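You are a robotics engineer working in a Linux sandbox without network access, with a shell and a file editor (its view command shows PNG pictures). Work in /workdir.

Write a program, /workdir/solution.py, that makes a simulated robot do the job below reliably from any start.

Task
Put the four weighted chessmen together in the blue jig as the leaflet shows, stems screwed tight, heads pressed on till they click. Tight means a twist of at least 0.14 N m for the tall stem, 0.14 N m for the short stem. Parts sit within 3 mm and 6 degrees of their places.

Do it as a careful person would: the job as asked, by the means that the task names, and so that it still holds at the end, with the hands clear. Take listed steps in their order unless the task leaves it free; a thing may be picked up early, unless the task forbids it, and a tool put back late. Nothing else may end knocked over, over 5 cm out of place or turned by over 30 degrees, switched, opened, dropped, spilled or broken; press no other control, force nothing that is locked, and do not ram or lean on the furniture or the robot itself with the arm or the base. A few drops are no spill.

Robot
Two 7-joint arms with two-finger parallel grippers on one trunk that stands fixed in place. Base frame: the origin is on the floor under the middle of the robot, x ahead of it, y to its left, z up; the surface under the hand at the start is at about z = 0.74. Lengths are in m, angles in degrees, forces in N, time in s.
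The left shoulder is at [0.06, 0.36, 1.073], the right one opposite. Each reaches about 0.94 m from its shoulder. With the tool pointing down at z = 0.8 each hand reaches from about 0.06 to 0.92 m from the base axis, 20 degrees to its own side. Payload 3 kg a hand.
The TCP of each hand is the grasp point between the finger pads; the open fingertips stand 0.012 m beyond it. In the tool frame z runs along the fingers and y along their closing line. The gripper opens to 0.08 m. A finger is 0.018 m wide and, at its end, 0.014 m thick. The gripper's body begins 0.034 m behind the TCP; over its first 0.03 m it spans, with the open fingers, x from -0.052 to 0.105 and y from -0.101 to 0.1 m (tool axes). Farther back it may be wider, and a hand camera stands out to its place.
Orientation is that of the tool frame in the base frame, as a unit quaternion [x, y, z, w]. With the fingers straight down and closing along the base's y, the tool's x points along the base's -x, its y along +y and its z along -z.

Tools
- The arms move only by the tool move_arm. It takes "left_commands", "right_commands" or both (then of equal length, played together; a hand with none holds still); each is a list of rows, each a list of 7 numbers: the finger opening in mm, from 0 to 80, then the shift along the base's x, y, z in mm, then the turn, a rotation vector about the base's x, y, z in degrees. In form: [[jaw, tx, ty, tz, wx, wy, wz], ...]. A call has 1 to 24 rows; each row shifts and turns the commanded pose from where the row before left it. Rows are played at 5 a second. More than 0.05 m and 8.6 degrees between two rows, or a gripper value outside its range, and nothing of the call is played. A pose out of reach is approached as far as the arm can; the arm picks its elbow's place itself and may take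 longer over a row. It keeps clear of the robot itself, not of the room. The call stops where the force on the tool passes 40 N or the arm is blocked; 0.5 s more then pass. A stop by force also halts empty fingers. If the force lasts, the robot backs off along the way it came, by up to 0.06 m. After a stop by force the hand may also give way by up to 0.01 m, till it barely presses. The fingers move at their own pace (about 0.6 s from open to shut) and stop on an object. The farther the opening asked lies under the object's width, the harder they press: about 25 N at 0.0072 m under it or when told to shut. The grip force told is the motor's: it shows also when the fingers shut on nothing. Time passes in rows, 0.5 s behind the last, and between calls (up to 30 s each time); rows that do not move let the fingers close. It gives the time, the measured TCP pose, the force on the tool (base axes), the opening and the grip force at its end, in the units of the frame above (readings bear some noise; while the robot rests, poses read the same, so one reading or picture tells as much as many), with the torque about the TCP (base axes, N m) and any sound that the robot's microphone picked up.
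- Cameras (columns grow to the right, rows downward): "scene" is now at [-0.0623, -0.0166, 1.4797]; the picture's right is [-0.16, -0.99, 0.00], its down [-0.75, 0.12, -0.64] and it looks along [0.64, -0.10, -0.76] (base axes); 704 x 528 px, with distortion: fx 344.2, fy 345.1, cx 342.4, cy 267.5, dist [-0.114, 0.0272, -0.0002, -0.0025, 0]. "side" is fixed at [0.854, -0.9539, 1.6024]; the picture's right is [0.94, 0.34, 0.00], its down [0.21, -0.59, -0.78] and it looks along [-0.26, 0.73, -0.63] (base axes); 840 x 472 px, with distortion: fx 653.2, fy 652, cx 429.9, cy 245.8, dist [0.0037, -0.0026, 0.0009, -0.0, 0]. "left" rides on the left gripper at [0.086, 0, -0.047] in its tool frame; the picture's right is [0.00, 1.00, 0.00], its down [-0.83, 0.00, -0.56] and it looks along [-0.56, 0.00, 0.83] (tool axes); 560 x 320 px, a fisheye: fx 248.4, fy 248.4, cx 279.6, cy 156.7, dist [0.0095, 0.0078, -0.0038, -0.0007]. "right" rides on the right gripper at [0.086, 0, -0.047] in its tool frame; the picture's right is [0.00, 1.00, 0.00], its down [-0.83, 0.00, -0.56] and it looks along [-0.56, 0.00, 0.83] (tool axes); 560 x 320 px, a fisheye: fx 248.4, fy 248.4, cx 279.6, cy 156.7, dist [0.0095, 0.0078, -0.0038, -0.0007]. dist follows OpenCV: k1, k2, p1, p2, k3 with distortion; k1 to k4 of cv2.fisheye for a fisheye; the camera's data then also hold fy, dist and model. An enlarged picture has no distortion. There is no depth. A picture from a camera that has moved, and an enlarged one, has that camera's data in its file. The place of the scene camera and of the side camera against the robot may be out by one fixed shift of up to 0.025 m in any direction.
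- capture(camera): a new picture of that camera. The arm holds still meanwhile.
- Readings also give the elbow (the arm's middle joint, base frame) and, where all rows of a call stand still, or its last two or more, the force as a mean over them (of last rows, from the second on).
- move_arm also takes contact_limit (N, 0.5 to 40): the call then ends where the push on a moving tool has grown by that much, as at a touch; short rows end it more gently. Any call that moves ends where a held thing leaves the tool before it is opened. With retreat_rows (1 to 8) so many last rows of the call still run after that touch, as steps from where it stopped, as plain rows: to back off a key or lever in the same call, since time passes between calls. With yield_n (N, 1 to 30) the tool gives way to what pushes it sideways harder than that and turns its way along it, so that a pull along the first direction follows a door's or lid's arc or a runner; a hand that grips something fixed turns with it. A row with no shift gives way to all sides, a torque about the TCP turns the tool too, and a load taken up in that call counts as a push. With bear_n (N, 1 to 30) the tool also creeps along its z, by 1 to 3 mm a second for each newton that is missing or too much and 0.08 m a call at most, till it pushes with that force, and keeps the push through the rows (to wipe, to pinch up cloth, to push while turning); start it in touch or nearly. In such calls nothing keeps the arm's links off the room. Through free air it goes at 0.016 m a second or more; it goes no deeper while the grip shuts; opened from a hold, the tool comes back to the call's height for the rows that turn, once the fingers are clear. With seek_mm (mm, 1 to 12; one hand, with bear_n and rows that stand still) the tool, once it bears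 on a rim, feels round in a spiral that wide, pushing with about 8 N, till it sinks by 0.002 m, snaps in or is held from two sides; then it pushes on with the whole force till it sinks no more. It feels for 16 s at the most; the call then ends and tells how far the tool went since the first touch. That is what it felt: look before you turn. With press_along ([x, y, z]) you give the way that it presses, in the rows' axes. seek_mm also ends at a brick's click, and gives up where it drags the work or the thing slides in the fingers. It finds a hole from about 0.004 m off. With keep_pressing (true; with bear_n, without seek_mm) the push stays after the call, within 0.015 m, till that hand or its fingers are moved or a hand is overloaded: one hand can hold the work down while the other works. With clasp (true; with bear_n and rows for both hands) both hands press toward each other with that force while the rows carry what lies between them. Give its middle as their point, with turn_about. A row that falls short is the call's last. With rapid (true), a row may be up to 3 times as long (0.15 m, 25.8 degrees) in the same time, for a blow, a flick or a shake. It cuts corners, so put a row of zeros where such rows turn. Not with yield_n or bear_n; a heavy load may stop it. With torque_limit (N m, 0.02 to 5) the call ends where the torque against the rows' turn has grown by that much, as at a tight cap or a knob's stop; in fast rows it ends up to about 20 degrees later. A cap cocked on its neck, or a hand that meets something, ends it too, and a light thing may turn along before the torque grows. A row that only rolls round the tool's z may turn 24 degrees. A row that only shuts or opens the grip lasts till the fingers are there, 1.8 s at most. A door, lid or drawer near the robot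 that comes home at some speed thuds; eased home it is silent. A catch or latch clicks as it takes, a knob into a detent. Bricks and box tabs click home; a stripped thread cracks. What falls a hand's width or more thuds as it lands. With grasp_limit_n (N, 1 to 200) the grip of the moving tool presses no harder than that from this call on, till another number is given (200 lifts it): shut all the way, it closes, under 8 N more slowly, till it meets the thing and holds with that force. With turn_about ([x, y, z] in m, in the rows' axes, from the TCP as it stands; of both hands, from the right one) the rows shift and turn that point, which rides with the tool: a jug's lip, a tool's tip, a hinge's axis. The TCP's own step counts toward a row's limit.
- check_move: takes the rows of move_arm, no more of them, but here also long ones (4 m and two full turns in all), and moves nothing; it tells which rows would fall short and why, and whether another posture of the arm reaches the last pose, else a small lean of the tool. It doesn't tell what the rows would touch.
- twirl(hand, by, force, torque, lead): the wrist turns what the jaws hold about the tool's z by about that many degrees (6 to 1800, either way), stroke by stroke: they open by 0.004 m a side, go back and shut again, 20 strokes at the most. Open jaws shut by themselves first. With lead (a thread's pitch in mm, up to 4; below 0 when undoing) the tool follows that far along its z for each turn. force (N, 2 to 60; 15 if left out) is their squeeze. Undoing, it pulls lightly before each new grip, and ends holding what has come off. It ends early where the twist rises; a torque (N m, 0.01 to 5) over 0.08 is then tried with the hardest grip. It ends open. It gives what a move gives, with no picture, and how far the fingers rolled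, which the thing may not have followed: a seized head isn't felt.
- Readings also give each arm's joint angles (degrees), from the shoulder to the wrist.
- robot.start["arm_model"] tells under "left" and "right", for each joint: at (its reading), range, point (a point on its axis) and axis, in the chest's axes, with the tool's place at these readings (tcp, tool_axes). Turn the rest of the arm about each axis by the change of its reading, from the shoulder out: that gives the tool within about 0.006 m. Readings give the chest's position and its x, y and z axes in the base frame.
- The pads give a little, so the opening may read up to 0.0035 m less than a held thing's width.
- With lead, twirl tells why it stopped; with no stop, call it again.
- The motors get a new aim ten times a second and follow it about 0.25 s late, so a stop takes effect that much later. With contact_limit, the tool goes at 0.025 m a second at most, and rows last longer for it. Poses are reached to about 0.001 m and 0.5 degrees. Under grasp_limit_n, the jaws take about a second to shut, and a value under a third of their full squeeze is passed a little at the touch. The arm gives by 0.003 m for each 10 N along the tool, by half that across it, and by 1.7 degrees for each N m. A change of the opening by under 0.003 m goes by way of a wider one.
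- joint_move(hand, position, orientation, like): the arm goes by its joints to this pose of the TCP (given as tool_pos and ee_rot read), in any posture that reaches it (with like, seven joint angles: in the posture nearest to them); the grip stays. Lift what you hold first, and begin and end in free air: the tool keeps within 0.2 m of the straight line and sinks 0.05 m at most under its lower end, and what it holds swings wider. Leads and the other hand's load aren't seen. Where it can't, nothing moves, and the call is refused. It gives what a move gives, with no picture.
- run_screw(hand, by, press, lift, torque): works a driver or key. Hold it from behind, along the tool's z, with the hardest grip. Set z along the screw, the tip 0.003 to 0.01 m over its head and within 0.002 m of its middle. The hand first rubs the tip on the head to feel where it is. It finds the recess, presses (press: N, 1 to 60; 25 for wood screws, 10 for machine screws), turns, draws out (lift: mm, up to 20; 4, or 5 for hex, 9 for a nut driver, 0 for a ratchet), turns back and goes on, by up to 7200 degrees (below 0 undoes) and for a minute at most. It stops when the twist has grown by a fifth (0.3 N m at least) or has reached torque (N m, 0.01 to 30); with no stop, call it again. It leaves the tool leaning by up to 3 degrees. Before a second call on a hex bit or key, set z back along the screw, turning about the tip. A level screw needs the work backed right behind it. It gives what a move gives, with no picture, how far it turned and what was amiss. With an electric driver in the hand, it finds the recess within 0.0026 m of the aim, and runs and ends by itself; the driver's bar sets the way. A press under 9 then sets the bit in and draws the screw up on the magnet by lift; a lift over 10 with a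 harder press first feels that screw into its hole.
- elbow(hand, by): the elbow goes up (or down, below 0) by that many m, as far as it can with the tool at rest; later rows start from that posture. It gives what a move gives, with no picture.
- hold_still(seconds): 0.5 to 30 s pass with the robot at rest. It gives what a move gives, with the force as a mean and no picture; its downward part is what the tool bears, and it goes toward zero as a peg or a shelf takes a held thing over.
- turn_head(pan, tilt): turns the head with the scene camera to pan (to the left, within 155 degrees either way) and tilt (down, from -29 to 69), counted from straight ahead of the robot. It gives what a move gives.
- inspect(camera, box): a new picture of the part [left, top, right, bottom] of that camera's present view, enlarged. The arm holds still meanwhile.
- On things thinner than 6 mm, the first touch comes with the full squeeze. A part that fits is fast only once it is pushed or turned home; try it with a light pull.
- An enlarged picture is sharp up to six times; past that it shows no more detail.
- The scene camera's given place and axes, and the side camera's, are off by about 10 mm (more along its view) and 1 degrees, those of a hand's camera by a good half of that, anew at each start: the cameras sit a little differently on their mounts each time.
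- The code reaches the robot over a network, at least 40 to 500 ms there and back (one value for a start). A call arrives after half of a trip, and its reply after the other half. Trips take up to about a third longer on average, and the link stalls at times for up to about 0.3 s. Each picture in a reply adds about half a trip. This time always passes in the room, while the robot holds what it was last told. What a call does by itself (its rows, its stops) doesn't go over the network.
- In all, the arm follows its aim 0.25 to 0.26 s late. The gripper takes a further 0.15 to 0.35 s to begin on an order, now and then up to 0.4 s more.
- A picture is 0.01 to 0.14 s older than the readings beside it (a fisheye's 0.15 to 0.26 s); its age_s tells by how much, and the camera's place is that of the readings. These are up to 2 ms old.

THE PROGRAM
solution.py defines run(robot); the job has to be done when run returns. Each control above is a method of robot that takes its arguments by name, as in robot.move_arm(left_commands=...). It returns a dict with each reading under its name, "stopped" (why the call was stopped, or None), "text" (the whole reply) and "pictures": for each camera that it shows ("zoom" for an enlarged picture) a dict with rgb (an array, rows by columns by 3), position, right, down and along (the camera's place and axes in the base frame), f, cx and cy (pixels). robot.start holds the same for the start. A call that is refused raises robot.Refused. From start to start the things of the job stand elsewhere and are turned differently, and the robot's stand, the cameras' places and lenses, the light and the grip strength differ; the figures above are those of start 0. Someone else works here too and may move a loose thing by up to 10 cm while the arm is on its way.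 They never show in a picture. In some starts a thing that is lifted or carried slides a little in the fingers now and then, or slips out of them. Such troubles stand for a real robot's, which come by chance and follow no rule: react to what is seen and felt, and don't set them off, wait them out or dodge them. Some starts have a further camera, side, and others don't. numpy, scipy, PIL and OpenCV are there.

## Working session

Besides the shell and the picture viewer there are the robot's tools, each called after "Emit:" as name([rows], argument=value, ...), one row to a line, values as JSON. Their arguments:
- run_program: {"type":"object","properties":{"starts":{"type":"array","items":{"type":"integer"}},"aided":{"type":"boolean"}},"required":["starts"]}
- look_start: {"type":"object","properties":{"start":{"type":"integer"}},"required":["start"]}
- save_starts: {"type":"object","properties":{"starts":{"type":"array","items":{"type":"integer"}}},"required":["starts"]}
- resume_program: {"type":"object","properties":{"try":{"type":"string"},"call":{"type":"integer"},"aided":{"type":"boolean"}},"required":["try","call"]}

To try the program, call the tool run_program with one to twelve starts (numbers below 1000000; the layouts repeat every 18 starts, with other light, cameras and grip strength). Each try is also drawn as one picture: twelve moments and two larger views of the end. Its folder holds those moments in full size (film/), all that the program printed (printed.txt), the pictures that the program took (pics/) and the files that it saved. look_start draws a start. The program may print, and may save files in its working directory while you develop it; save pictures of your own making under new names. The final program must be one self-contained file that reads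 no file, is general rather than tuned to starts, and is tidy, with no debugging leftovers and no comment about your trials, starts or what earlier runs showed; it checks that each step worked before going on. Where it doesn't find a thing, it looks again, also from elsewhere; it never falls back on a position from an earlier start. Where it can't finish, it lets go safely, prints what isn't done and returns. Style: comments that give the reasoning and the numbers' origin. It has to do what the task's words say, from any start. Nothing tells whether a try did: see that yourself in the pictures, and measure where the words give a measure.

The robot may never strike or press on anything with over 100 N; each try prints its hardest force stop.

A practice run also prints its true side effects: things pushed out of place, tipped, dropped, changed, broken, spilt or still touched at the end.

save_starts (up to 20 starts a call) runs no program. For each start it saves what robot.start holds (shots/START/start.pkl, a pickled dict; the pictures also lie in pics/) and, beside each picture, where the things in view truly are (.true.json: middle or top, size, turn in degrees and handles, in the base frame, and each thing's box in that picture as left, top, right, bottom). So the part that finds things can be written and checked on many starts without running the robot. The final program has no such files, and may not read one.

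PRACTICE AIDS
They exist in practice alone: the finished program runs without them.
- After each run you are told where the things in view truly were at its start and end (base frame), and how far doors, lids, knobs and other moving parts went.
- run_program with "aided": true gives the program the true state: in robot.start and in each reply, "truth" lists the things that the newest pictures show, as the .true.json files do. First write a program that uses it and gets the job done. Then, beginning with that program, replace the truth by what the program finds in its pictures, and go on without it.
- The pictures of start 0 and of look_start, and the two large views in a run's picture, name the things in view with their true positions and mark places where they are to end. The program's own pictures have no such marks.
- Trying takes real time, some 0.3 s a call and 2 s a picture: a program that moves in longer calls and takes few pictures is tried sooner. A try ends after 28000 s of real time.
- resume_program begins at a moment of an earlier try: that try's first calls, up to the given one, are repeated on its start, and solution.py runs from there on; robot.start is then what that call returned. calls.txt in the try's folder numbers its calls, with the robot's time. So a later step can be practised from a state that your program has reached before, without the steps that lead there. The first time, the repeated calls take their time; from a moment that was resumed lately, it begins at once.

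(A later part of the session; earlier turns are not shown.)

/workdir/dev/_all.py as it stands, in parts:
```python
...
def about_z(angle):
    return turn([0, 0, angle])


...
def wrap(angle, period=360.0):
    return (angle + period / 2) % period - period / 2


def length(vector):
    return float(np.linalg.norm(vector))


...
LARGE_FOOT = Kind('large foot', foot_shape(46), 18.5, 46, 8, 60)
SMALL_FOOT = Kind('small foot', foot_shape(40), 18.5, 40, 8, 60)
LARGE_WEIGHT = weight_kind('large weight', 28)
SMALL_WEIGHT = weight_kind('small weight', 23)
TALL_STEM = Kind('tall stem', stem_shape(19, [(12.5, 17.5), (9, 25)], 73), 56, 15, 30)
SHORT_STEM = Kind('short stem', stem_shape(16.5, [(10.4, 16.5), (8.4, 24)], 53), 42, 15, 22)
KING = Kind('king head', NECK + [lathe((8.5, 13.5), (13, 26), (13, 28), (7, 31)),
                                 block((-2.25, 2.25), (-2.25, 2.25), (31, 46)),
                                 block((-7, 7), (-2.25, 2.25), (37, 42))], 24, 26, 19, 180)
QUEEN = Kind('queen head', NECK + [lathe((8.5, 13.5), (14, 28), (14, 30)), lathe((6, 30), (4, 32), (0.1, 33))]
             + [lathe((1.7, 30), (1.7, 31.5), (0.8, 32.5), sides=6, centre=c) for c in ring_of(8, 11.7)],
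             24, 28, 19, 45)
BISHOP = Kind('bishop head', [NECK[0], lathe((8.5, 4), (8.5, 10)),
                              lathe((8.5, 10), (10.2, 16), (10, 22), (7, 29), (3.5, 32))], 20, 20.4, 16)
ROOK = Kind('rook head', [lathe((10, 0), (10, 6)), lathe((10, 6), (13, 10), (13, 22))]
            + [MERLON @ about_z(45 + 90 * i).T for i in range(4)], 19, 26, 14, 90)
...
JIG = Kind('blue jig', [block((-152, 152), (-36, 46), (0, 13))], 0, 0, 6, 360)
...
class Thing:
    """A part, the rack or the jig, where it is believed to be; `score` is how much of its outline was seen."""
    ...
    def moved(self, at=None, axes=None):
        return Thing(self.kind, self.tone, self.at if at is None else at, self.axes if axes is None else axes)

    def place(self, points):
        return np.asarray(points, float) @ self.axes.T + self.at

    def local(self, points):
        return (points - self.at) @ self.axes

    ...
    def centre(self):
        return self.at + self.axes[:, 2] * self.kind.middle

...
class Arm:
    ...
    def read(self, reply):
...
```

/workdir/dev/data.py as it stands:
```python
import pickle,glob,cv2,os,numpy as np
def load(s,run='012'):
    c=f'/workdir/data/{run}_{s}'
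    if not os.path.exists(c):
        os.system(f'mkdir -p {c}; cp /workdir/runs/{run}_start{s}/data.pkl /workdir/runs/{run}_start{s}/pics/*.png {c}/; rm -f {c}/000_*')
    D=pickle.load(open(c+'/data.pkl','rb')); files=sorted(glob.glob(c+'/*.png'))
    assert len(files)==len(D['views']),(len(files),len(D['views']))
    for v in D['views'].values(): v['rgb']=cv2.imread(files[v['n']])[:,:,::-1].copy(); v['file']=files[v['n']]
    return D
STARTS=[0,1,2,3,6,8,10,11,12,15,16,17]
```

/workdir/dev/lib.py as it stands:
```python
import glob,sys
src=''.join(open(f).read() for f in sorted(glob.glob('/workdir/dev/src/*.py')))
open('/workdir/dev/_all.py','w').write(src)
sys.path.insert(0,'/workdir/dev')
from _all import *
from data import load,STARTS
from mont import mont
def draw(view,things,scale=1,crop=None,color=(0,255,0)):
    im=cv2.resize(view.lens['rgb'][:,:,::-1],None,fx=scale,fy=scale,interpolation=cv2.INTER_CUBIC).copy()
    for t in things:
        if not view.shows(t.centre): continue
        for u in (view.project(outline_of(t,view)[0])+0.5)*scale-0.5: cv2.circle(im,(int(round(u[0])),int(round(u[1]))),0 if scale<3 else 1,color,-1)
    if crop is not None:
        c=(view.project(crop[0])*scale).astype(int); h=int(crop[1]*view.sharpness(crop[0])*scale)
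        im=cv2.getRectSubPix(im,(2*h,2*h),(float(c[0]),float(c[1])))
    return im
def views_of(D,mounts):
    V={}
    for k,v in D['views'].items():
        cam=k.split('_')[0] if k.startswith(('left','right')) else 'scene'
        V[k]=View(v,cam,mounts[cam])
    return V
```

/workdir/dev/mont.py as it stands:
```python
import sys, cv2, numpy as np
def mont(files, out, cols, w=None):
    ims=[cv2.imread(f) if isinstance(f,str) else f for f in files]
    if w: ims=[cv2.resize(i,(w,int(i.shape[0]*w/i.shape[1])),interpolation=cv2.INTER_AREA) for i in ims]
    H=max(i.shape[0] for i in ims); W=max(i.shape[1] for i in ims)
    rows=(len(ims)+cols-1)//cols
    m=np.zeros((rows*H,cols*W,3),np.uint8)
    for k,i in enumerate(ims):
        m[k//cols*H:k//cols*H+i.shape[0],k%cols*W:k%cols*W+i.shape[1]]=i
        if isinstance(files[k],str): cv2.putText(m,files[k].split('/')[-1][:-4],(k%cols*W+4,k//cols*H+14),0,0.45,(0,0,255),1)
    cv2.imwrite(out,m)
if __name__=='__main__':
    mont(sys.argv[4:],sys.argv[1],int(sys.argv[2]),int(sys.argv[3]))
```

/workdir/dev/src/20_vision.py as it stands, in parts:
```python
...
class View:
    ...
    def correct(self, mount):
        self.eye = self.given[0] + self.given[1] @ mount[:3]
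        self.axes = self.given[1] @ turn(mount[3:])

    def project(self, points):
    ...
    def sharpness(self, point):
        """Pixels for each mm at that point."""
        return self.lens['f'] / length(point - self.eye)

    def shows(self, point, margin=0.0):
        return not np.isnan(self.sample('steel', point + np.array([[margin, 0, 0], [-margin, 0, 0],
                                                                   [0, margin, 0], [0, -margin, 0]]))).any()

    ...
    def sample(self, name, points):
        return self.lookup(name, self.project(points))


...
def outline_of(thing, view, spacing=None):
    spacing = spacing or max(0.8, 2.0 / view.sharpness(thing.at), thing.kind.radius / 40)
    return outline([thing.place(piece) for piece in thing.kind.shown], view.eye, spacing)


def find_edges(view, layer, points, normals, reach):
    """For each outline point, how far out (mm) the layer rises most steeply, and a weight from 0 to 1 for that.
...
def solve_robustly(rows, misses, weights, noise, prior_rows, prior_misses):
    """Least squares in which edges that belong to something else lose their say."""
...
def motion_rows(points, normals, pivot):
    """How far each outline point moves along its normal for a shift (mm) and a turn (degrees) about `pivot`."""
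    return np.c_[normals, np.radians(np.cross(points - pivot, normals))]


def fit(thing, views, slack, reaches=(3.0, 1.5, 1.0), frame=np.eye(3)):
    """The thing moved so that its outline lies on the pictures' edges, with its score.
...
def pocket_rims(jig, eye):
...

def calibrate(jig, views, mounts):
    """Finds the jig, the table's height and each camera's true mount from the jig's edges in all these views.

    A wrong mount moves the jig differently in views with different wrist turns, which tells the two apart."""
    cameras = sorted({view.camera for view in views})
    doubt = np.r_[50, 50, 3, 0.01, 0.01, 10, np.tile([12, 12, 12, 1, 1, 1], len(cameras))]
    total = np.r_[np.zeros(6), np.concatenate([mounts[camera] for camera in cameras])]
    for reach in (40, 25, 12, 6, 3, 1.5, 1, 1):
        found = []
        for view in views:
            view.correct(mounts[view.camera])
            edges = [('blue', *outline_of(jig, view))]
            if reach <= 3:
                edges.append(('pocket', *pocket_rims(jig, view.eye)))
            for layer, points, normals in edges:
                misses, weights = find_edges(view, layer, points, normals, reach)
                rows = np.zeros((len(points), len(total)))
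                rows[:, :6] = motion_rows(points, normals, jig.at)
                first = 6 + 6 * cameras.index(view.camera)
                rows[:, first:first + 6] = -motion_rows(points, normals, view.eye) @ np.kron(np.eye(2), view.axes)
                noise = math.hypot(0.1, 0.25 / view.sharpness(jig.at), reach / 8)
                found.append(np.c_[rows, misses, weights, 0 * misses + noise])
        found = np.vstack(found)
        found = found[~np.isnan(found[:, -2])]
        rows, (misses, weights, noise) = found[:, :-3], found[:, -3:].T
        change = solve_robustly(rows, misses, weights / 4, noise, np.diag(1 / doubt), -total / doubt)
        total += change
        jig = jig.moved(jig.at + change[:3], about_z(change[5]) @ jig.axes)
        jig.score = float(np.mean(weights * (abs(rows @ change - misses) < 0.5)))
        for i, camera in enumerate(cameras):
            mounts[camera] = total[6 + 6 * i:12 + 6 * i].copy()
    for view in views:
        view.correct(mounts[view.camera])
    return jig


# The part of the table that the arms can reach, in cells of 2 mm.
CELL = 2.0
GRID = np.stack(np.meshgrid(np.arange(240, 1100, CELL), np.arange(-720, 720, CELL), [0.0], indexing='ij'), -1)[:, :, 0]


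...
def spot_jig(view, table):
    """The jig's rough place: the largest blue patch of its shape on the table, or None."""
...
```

View /workdir/pics/a.png

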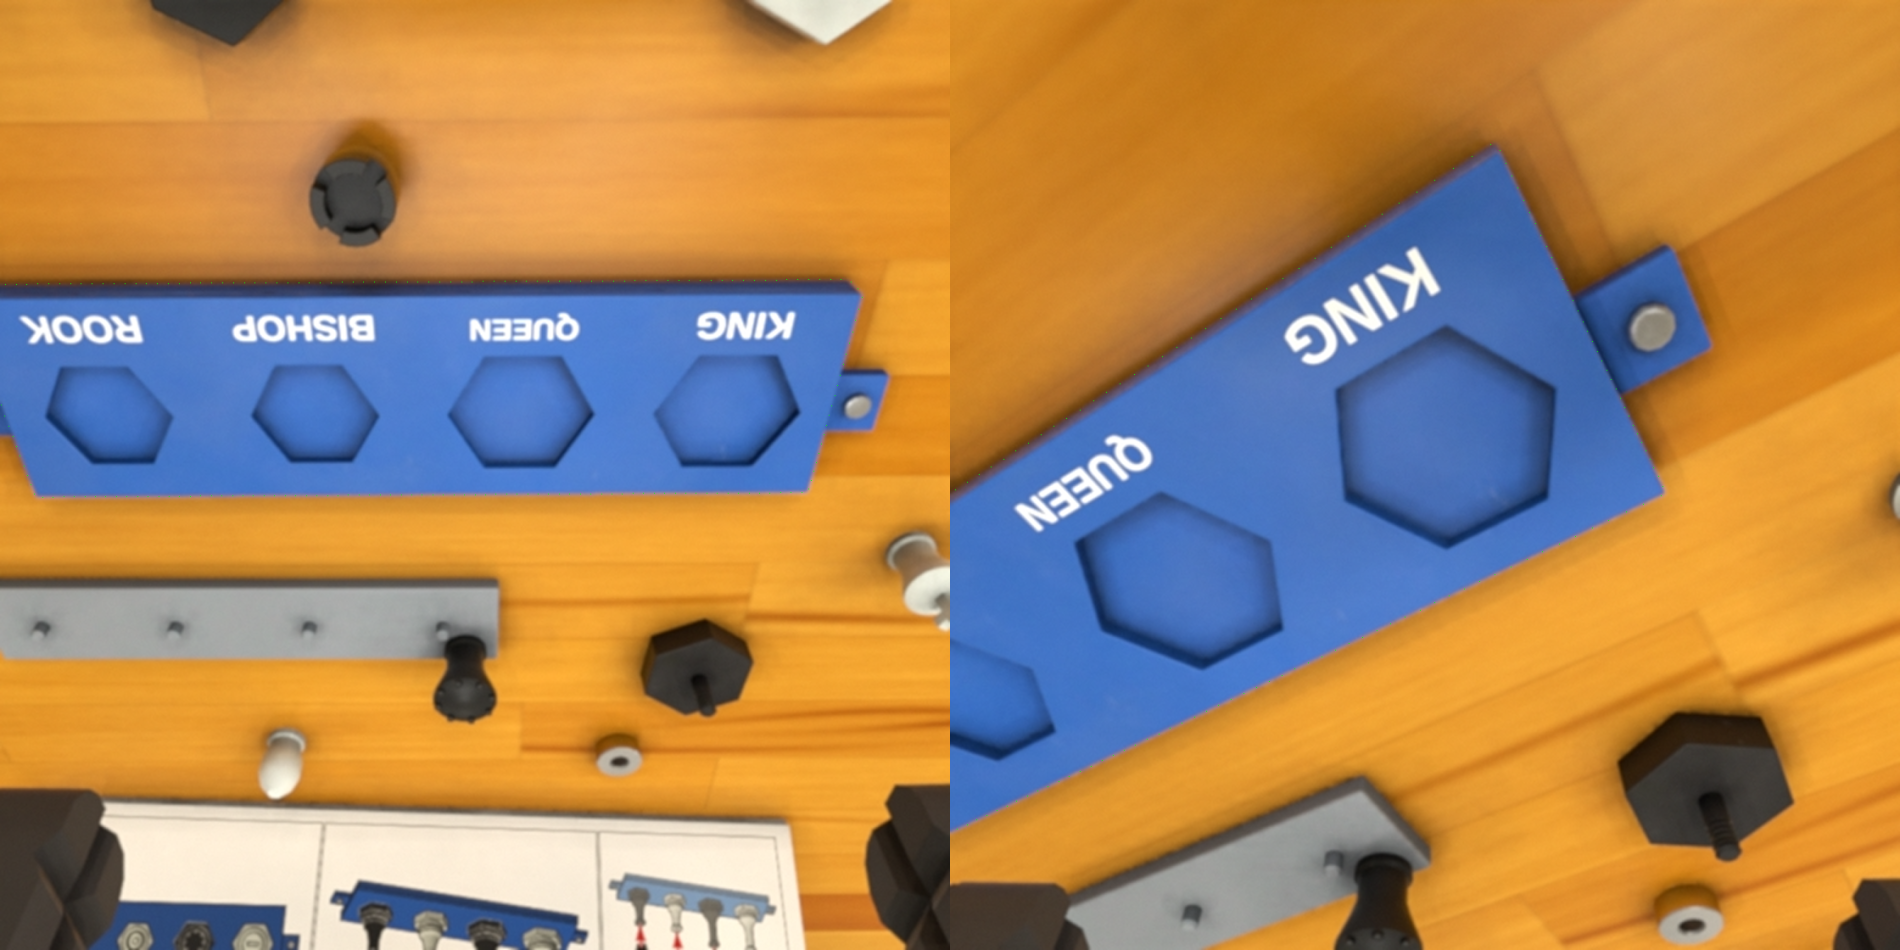

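```bash
cd /workdir/dev && python3 - <<'E'
import re
p='src/20_vision.py'; s=open(p).read()
a=s.index('def calibrate('); b=s.index('# The part of the table that')
s=s[:a]+'''def calibrate(jig, views, mounts):
    """Finds the jig, the table's height and each camera's true mount from the jig's edges in all these views.

    A wrong mount moves the jig differently in views with different wrist turns, which tells the two apart.
    The unknowns are six for the jig, six for each camera, and three for the noise in each view's axes."""
    cameras = sorted({view.camera for view in views})
    views = [view for view in views if any(view.shows(jig.place([x, 0, 0])) for x in (-114, 0, 114))]
    doubt = np.r_[50, 50, 1.5, 0.01, 0.01, 10, np.tile([12, 12, 12, 1, 1, 1], len(cameras)), [0.04] * 3 * len(views)]
    total = np.r_[np.zeros(6), np.concatenate([mounts[camera] for camera in cameras]), np.zeros(3 * len(views))]
    columns = [np.r_[6 + 6 * cameras.index(view.camera) + np.arange(6), 6 + 6 * len(cameras) + 3 * i + np.arange(3)]
               for i, view in enumerate(views)]
    for reach in (40, 25, 12, 6, 3, 1.5, 1, 1):
        found = []
        for view, own in zip(views, columns):
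            view.correct(total[own[:6]] + np.r_[0, 0, 0, total[own[6:]]])
            points, normals = outline_of(jig, view)
            edges = [('blue', points, normals)]
            if reach <= 3:
                # Shadow and reflection blur the lower edges, so the fine rounds take the top face alone.
                top = jig.local(points)[:, 2] > JIG.height - 0.1
                edges = [('blue', points[top], normals[top]), ('pocket', *pocket_rims(jig, view.eye))]
            for layer, points, normals in edges:
                misses, weights = find_edges(view, layer, points, normals, reach)
                rows = np.zeros((len(points), len(total)))
                rows[:, :6] = motion_rows(points, normals, jig.at)
                camera_rows = -motion_rows(points, normals, view.eye) @ np.kron(np.eye(2), view.axes)
                rows[:, own] = np.c_[camera_rows, camera_rows[:, 3:]]
                noise = math.hypot(0.07, 0.3 / view.sharpness(jig.at), reach / 10)
                found.append(np.c_[rows, misses, weights, 0 * misses + noise][~np.isnan(weights)])
        found = np.vstack(found)
        rows, (misses, weights, noise) = found[:, :-3], found[:, -3:].T
        change = solve_robustly(rows, misses, weights / 4, noise, np.diag(1 / doubt), -total / doubt)
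        total += change
        jig = jig.moved(jig.at + change[:3], about_z(change[5]) @ jig.axes)
        jig.score = float(np.mean(weights * (abs(rows @ change - misses) < 2.5 * noise)))
    for i, camera in enumerate(cameras):
        mounts[camera] = total[6 + 6 * i:12 + 6 * i]
    return jig


'''+s[b:]
open(p,'w').write(s)
E
cat > t1.py <<'E'
from lib import *
import time,pickle
np.set_printoptions(suppress=True,precision=2,linewidth=200)
out={}
for s in STARTS:
    D=load(s); mounts={c:np.zeros(6) for c in ('left','right','scene')}; V=views_of(D,mounts)
    t=time.time(); j0=spot_jig(V['scene'],740)
    m2=dict(mounts); j2=calibrate(j0,[v for k,v in V.items() if k[-5:-1]=='_sur' or k.startswith('tile')],m2)
    j=calibrate(j0,[v for k,v in V.items() if 'cal' in k or k[-5:-1]=='_sur' or k.startswith('tile')],mounts)
    print(s,'%.1fs'%(time.time()-t),j.at,round(j.yaw,2),round(j.score,2),'survey only',j2.at,round(j2.yaw,2),round(j2.score,2),(m2['left']-mounts['left']),(m2['scene']-mounts['scene']))
    out[s]=(j.at,j.axes,mounts,j2.at,j2.axes,m2)
pickle.dump(out,open('/workdir/data/cal012.pkl','wb'))
E
python3 t1.py
cat >> lib.py <<'E'
KINDS={k.name:k for k in (LARGE_FOOT,SMALL_FOOT,LARGE_WEIGHT,SMALL_WEIGHT,TALL_STEM,SHORT_STEM,KING,QUEEN,BISHOP,ROOK)}
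def true_things(T,V=None):
    out=[]
    for t in T:
        k=KINDS[t['name'].replace('steel ','')]
        th=Thing(k,'steel',[t['centre'][0]*1000,t['centre'][1]*1000,t['foot_top_z'][0]*1000],about_z(t['yaw'])); th.true_tilt=t['tilt']
        if k.role!='weight' and V is not None:
            b=np.nanmedian([v.sample('black',th.centre[None])[0] for v in V.values()]); th.tone='white' if b>95 else 'black'
        out.append(th)
    return out
E
cat > t3.py <<'E'
from lib import *
import time,pickle
np.set_printoptions(suppress=True,precision=2,linewidth=200)
cal=pickle.load(open('/workdir/data/cal012.pkl','rb'))
S={}; ims={}
for s in STARTS:
    D=load(s); at,ax,mounts=cal[s][:3]; V=views_of(D,mounts); T=true_things(D['truth'],V)
    use=[v for k,v in V.items() if k[-5:-1]=='_sur' or k.startswith('tile')]
    for t in T:
        if t.true_tilt>5: continue
        f=fit(t,use,[3,3,.5,.3,.3,10 if t.kind.period else .1]); S.setdefault(str(t),[]).append(np.r_[f.at-t.at,f.score,wrap(f.yaw-t.yaw)])
        for k,v in V.items():
            if v.shows(t.centre,30) and v.lens.get('model') is None and (v.camera=='scene' or v.project(t.centre)[1]<380): ims.setdefault(t.kind.name,[]).append((v.sharpness(t.at),s,k,t))
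for k,v in S.items(): v=np.array(v); print(f'{k:20s}',len(v),'mean',v.mean(0),'sd',v.std(0),'min score',v[:,3].min().round(2))
out=[]
for n,l in ims.items():
    l.sort(key=lambda x:-x[0]); l=[x for x in l if 'cal' in x[2]][:2]+[x for x in l if 'tile' in x[2]][:1]
    for sh,s,k,t in (l*3)[:3]:
        v=views_of(load(s),cal[s][2])[k]; f=fit(t,[v],[3,3,.1,.1,.1,3 if t.kind.period else .1])
        out.append(cv2.resize(draw(v,[f],5,(f.at+[0,0,f.kind.height/2],max(22,f.kind.height*.6,f.kind.radius*1.2))),(320,320),interpolation=cv2.INTER_AREA))
mont(out,'../pics/a.png',6)
E
python3 t3.py
```

```text
0 2.9s [593.92 -49.25 741.11] 90.04 0.91 survey only [589.54 -51.79 740.04] 89.96 0.87 [-2.18 -4.84  1.09 -0.11 -0.08  0.02] [ 1.51  3.41 -2.43 -0.02  0.07  0.05]
1 1.6s [ 693.24 -100.2   741.24] 90.09 0.9 survey only [ 694.49 -101.47  740.13] 89.94 0.77 [ 1.21  1.5  -0.09 -0.02  0.04  0.06] [-0.65 -0.23  1.83 -0.    0.11  0.1 ]
2 1.7s [643.07 -99.68 741.31] 90.05 0.91 survey only [645.59 -99.38 739.98] 90.07 0.77 [ 2.74  5.32  2.3   0.43 -0.12 -0.02] [-0.35 -0.27  3.09  0.02  0.01 -0.01]
3 1.8s [594.19 -49.08 741.55] 90.05 0.91 survey only [594.68 -53.7  739.76] 90.05 0.86 [-4.78 -0.66  3.64 -0.1  -0.06 -0.01] [ 3.85  0.99  1.68 -0.    0.04 -0.  ]
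6 1.8s [644.4   49.61 741.3 ] 90.11 0.89 survey only [644.98  52.88 740.04] 90.06 0.78 [ 6.41  2.22  3.67  0.22 -0.34  0.03] [-3.38  0.52  1.3  -0.    0.01  0.03]
8 1.8s [ 593.54 -100.32  741.13] 90.03 0.91 survey only [ 592.25 -100.61  739.41] 89.97 0.88 [ 1.35 -2.4   3.38 -0.1  -0.22 -0.01] [-0.2   1.83  0.21 -0.01  0.03  0.04]
10 1.8s [593.55  50.17 741.1 ] 90.01 0.88 survey only [590.74  44.58 739.56] 90.03 0.84 [-4.28 -3.63  2.02 -0.1  -0.15 -0.03] [ 5.04  2.82 -1.11 -0.01  0.03 -0.02]
11 1.9s [593.46  49.64 741.37] 89.99 0.91 survey only [590.97  52.06 739.82] 89.99 0.87 [ 4.49 -2.96  2.2  -0.04 -0.2  -0.03] [-2.16  2.54 -0.75 -0.02 -0.01  0.01]
12 1.8s [694.26  49.81 741.68] 90.05 0.92 survey only [688.99  54.26 740.23] 89.79 0.83 [ 7.18 -2.55  1.62  0.24 -0.24  0.12] [-6.64  4.48 -2.95 -0.02  0.13  0.18]
15 1.9s [ 594.22 -149.16  740.97] 90.07 0.93 survey only [ 595.31 -156.91  739.61] 90.05 0.89 [-7.4   0.44  4.56 -0.01 -0.2  -0.02] [ 6.93  0.23  1.99 -0.    0.05  0.01]
16 1.9s [ 593.25 -150.04  740.78] 90.08 0.94 survey only [ 593.96 -150.18  739.68] 90.01 0.9 [ 0.16 -0.1   2.47 -0.11 -0.08  0.02] [-0.62  0.23  1.38  0.    0.05  0.05]
17 1.9s [593.99  49.4  741.69] 90.09 0.94 survey only [593.38  65.19 740.26] 89.98 0.69 [-2.57 -5.7   2.99 -0.74 -0.13  0.06] [-15.88   1.41   0.58  -0.01   0.01   0.08]
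white large foot     12 mean [ 0.38  0.22  0.71  0.74 -0.04] sd [0.82 0.66 0.49 0.03 0.47] min score 0.68
steel large weight   24 mean [ 0.15 -0.1   0.36  0.8  -0.  ] sd [0.75 0.57 0.18 0.08 0.  ] min score 0.66
black large foot     12 mean [ 0.29  0.21  0.45  0.66 -0.22] sd [0.6  0.63 0.35 0.04 0.88] min score 0.59
white small foot     12 mean [-0.03  0.06  0.75  0.74  0.16] sd [0.58 0.77 0.35 0.04 0.52] min score 0.68
steel small weight   24 mean [ 0.32 -0.08  0.28  0.8  -0.  ] sd [0.69 0.68 0.18 0.09 0.  ] min score 0.65
black small foot     12 mean [ 0.34 -0.1   0.55  0.67  0.25] sd [0.81 0.66 0.36 0.04 1.38] min score 0.61
white tall stem      12 mean [ 0.22 -0.35  0.84  0.84  0.  ] sd [0.63 0.57 0.47 0.04 0.  ] min score 0.74
white king head      12 mean [ 0.26 -0.15  0.62  0.75  0.03] sd [0.71 0.53 0.22 0.06 1.41] min score 0.63
black tall stem      12 mean [ 0.69 -0.7   0.6   0.77  0.  ] sd [0.97 0.58 0.39 0.05 0.  ] min score 0.71
black queen head     10 mean [ 0.46 -0.24  0.69  0.74  0.31] sd [0.64 0.8  0.31 0.09 2.51] min score 0.58
white short stem     12 mean [ 0.24 -0.23  1.07  0.77  0.  ] sd [0.57 0.64 0.49 0.04 0.  ] min score 0.69
white bishop head    12 mean [ 0.22 -0.11  0.68  0.69 -0.  ] sd [0.58 0.46 0.36 0.1  0.  ] min score 0.4
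black short stem     12 mean [ 0.33 -0.46  0.51  0.76 -0.  ] sd [0.71 0.76 0.33 0.05 0.  ] min score 0.67
black rook head      12 mean [ 0.48 -0.37  0.43  0.67  0.13] sd [0.8  0.72 0.25 0.1  1.26] min score 0.51
```

View /workdir/pics/a.png

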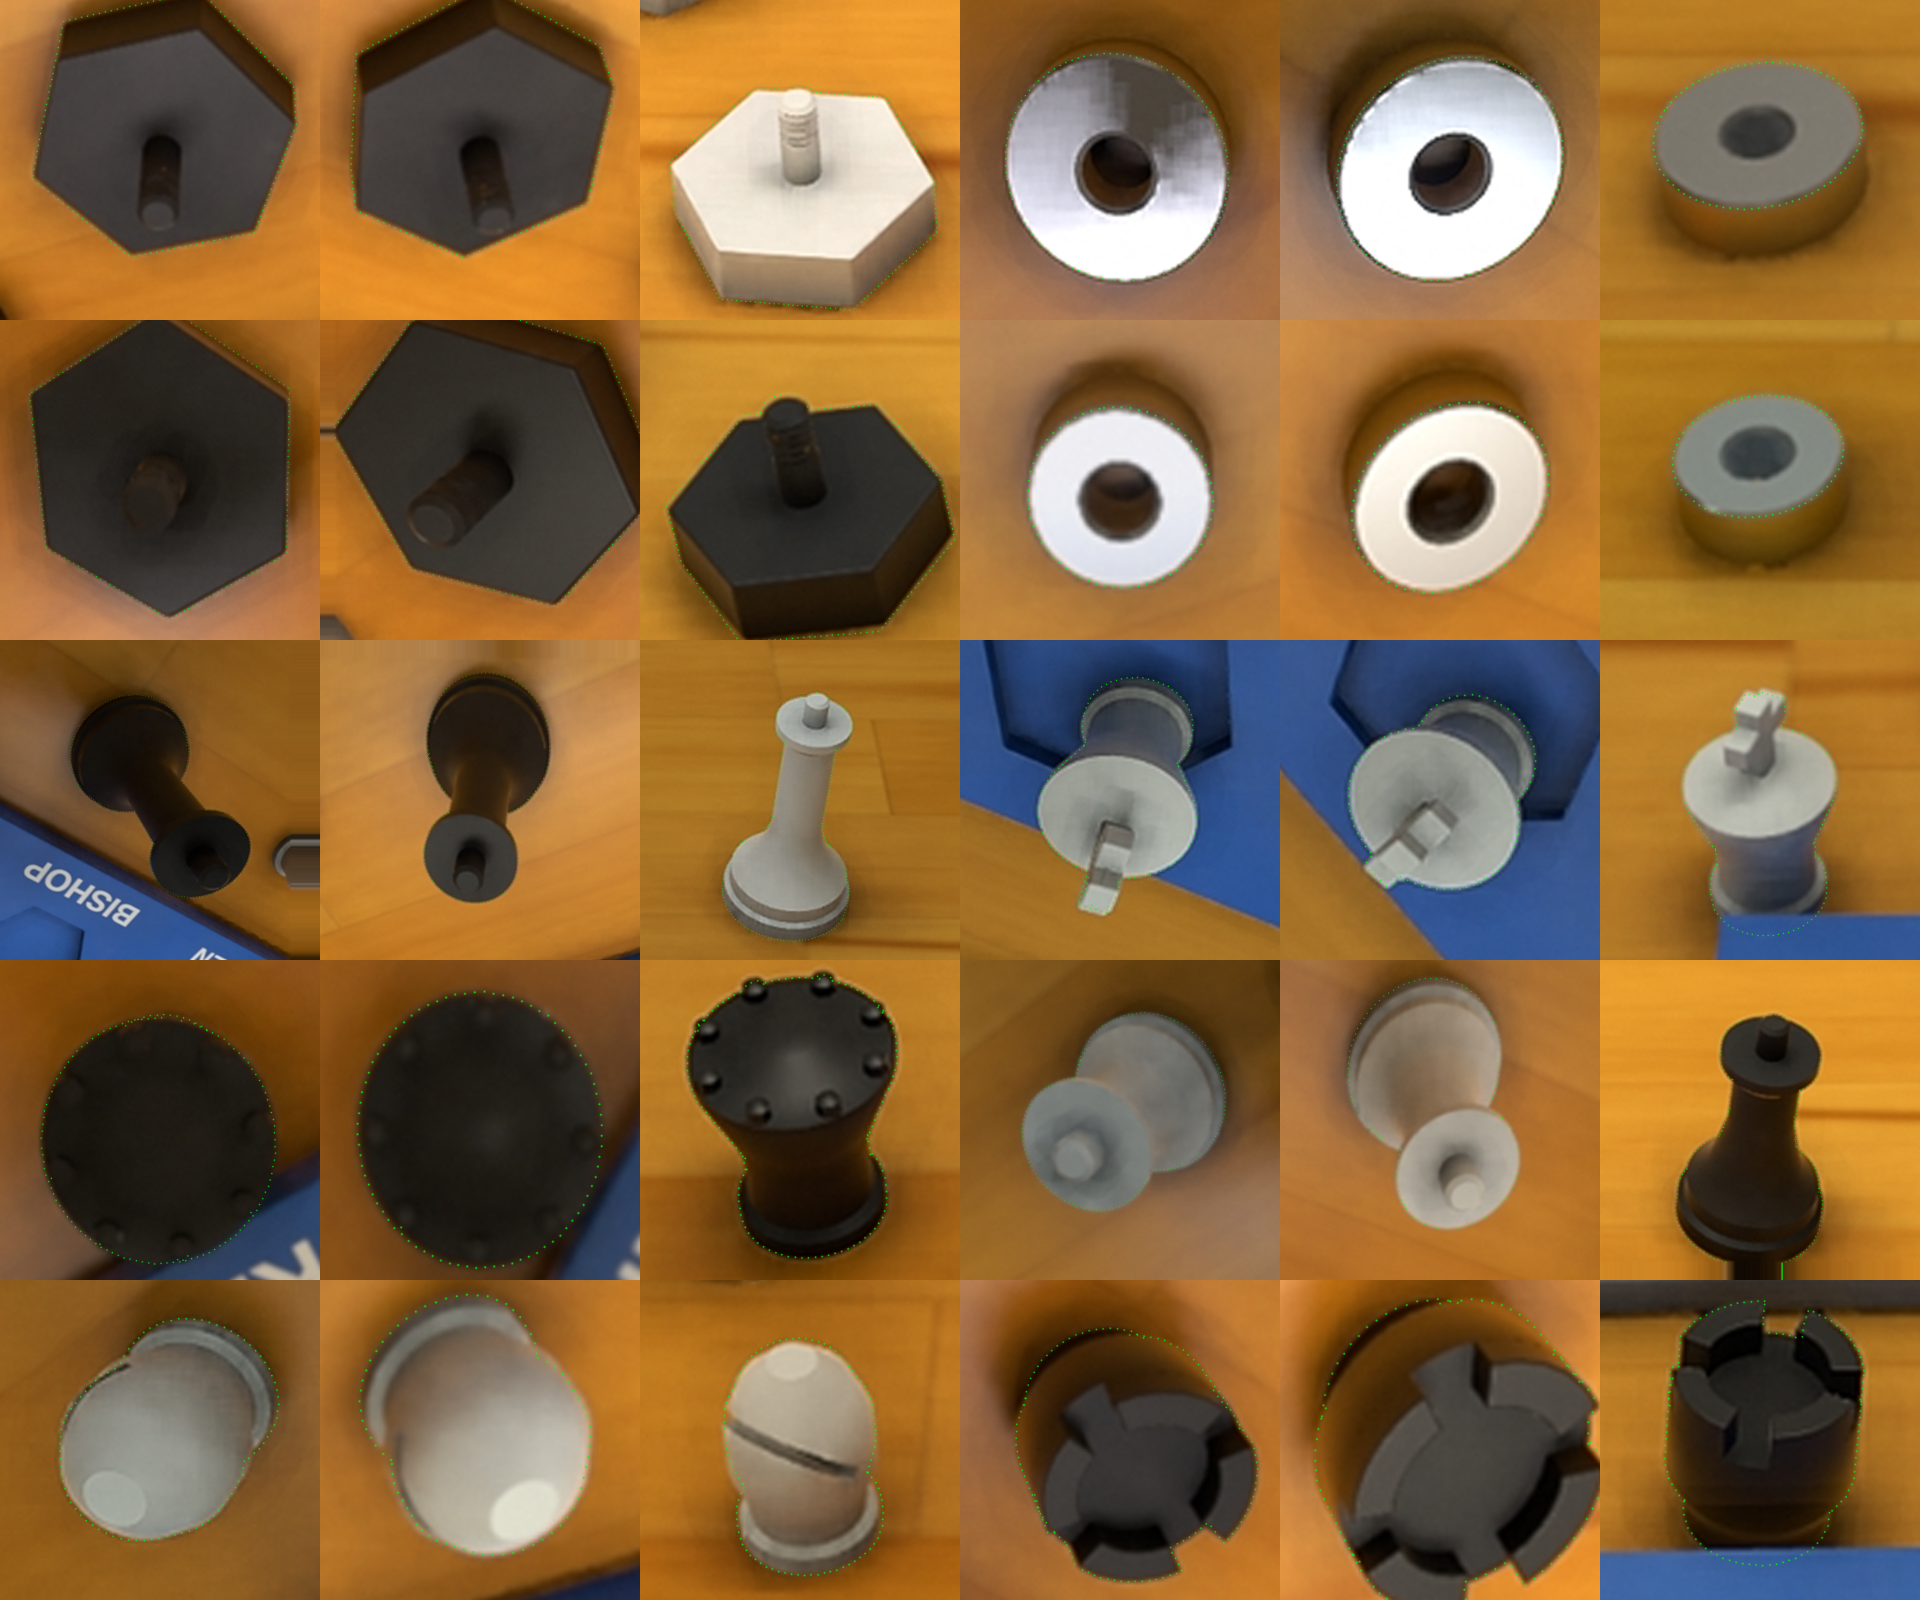

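```bash
cd /workdir/dev && cat > t4.py <<'E'
from lib import *
import time,pickle
np.set_printoptions(suppress=True,precision=2,linewidth=200)
cal=pickle.load(open('/workdir/data/cal012.pkl','rb'))
S={}; RK=[]
for s in STARTS:
    D=load(s); at,ax,mounts=cal[s][:3]; V=views_of(D,mounts); T=true_things(D['truth'],V)
    use=[v for k,v in V.items() if 'cal' in k or k.startswith('tile') or k[-5:-1]=='_sur']
    for t in T:
        if t.true_tilt>5 or length(t.at-at)>170: continue
        f=fit(t,use,[3,3,5,.3,.3,10 if t.kind.period else .1]); S.setdefault(str(t),[]).append(np.r_[f.at-t.at,f.score,wrap(f.yaw-t.yaw)])
for k,v in S.items(): v=np.array(v); print(f'{k:20s}',len(v),'mean',v.mean(0),'sd',v.std(0))
# rectified views: jig end + rack, leaflet
D=load(17); at,ax,mounts=cal[17][:3]; V=views_of(D,mounts)
def rect(v,z,x0,x1,y0,y1,ppm):
    G=np.stack(np.meshgrid(np.arange(x1,x0,-1/ppm),np.arange(y1,y0,-1/ppm),[z],indexing='ij'),-1)[:,:,0]
    im=cv2.remap(v.lens['rgb'][:,:,::-1].copy(),v.project(G).astype(np.float32),None,cv2.INTER_CUBIC)
    for x in range(x0,x1,10): cv2.line(im,(0,int((x1-x)*ppm)),(im.shape[1] if x%50==0 else 12,int((x1-x)*ppm)),(0,255,0),1); cv2.putText(im,str(x),(12,int((x1-x)*ppm)+4),0,0.35,(255,255,255),1)
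    for y in range(y0,y1,10): cv2.line(im,(int((y1-y)*ppm),0),(int((y1-y)*ppm),im.shape[0] if y%50==0 else 12),(0,255,0),1); cv2.putText(im,str(y),(int((y1-y)*ppm)-9,22),0,0.35,(255,255,255),1)
    return im
mont([rect(V['left_cal3'],749,540,780,-150,240,4)],'../pics/a.png',1)
E
python3 t4.py
```

```text
white king head      3 mean [-0.01 -0.02  1.53  0.72 -0.56] sd [0.15 0.25 0.28 0.02 0.95]
black tall stem      2 mean [ 0.01  0.36  1.06  0.8  -0.  ] sd [0.31 0.28 0.32 0.01 0.  ]
white bishop head    5 mean [-0.21  0.1   1.96  0.67 -0.  ] sd [0.44 0.48 0.25 0.13 0.  ]
black rook head      4 mean [-0.02 -0.31  1.43  0.64 -0.12] sd [0.44 0.66 0.31 0.05 0.52]
steel large weight   3 mean [ 0.21 -0.05  1.11  0.82  0.  ] sd [0.48 0.38 0.29 0.   0.  ]
white short stem     6 mean [-0.25  0.21  1.63  0.78  0.  ] sd [0.48 0.51 0.23 0.03 0.  ]
black short stem     2 mean [ 0.16 -0.85  1.23  0.75 -0.  ] sd [0.3  0.23 0.12 0.04 0.  ]
black large foot     2 mean [-0.69 -0.36  1.12  0.67  0.28] sd [0.58 0.08 0.27 0.04 0.08]
black queen head     3 mean [-0.4  -0.45  1.87  0.76  0.36] sd [0.43 0.34 0.32 0.04 1.05]
steel small weight   3 mean [ 0.12 -0.13  0.77  0.84  0.  ] sd [0.87 1.02 0.23 0.01 0.  ]
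white tall stem      1 mean [ 1.08 -1.28  1.48  0.82 -0.  ] sd [0. 0. 0. 0. 0.]
black small foot     3 mean [-0.18 -0.85  1.07  0.7  -0.26] sd [0.78 0.13 0.18 0.03 0.15]
white small foot     1 mean [-0.39 -0.52  1.34  0.78  0.39] sd [0. 0. 0. 0. 0.]
```

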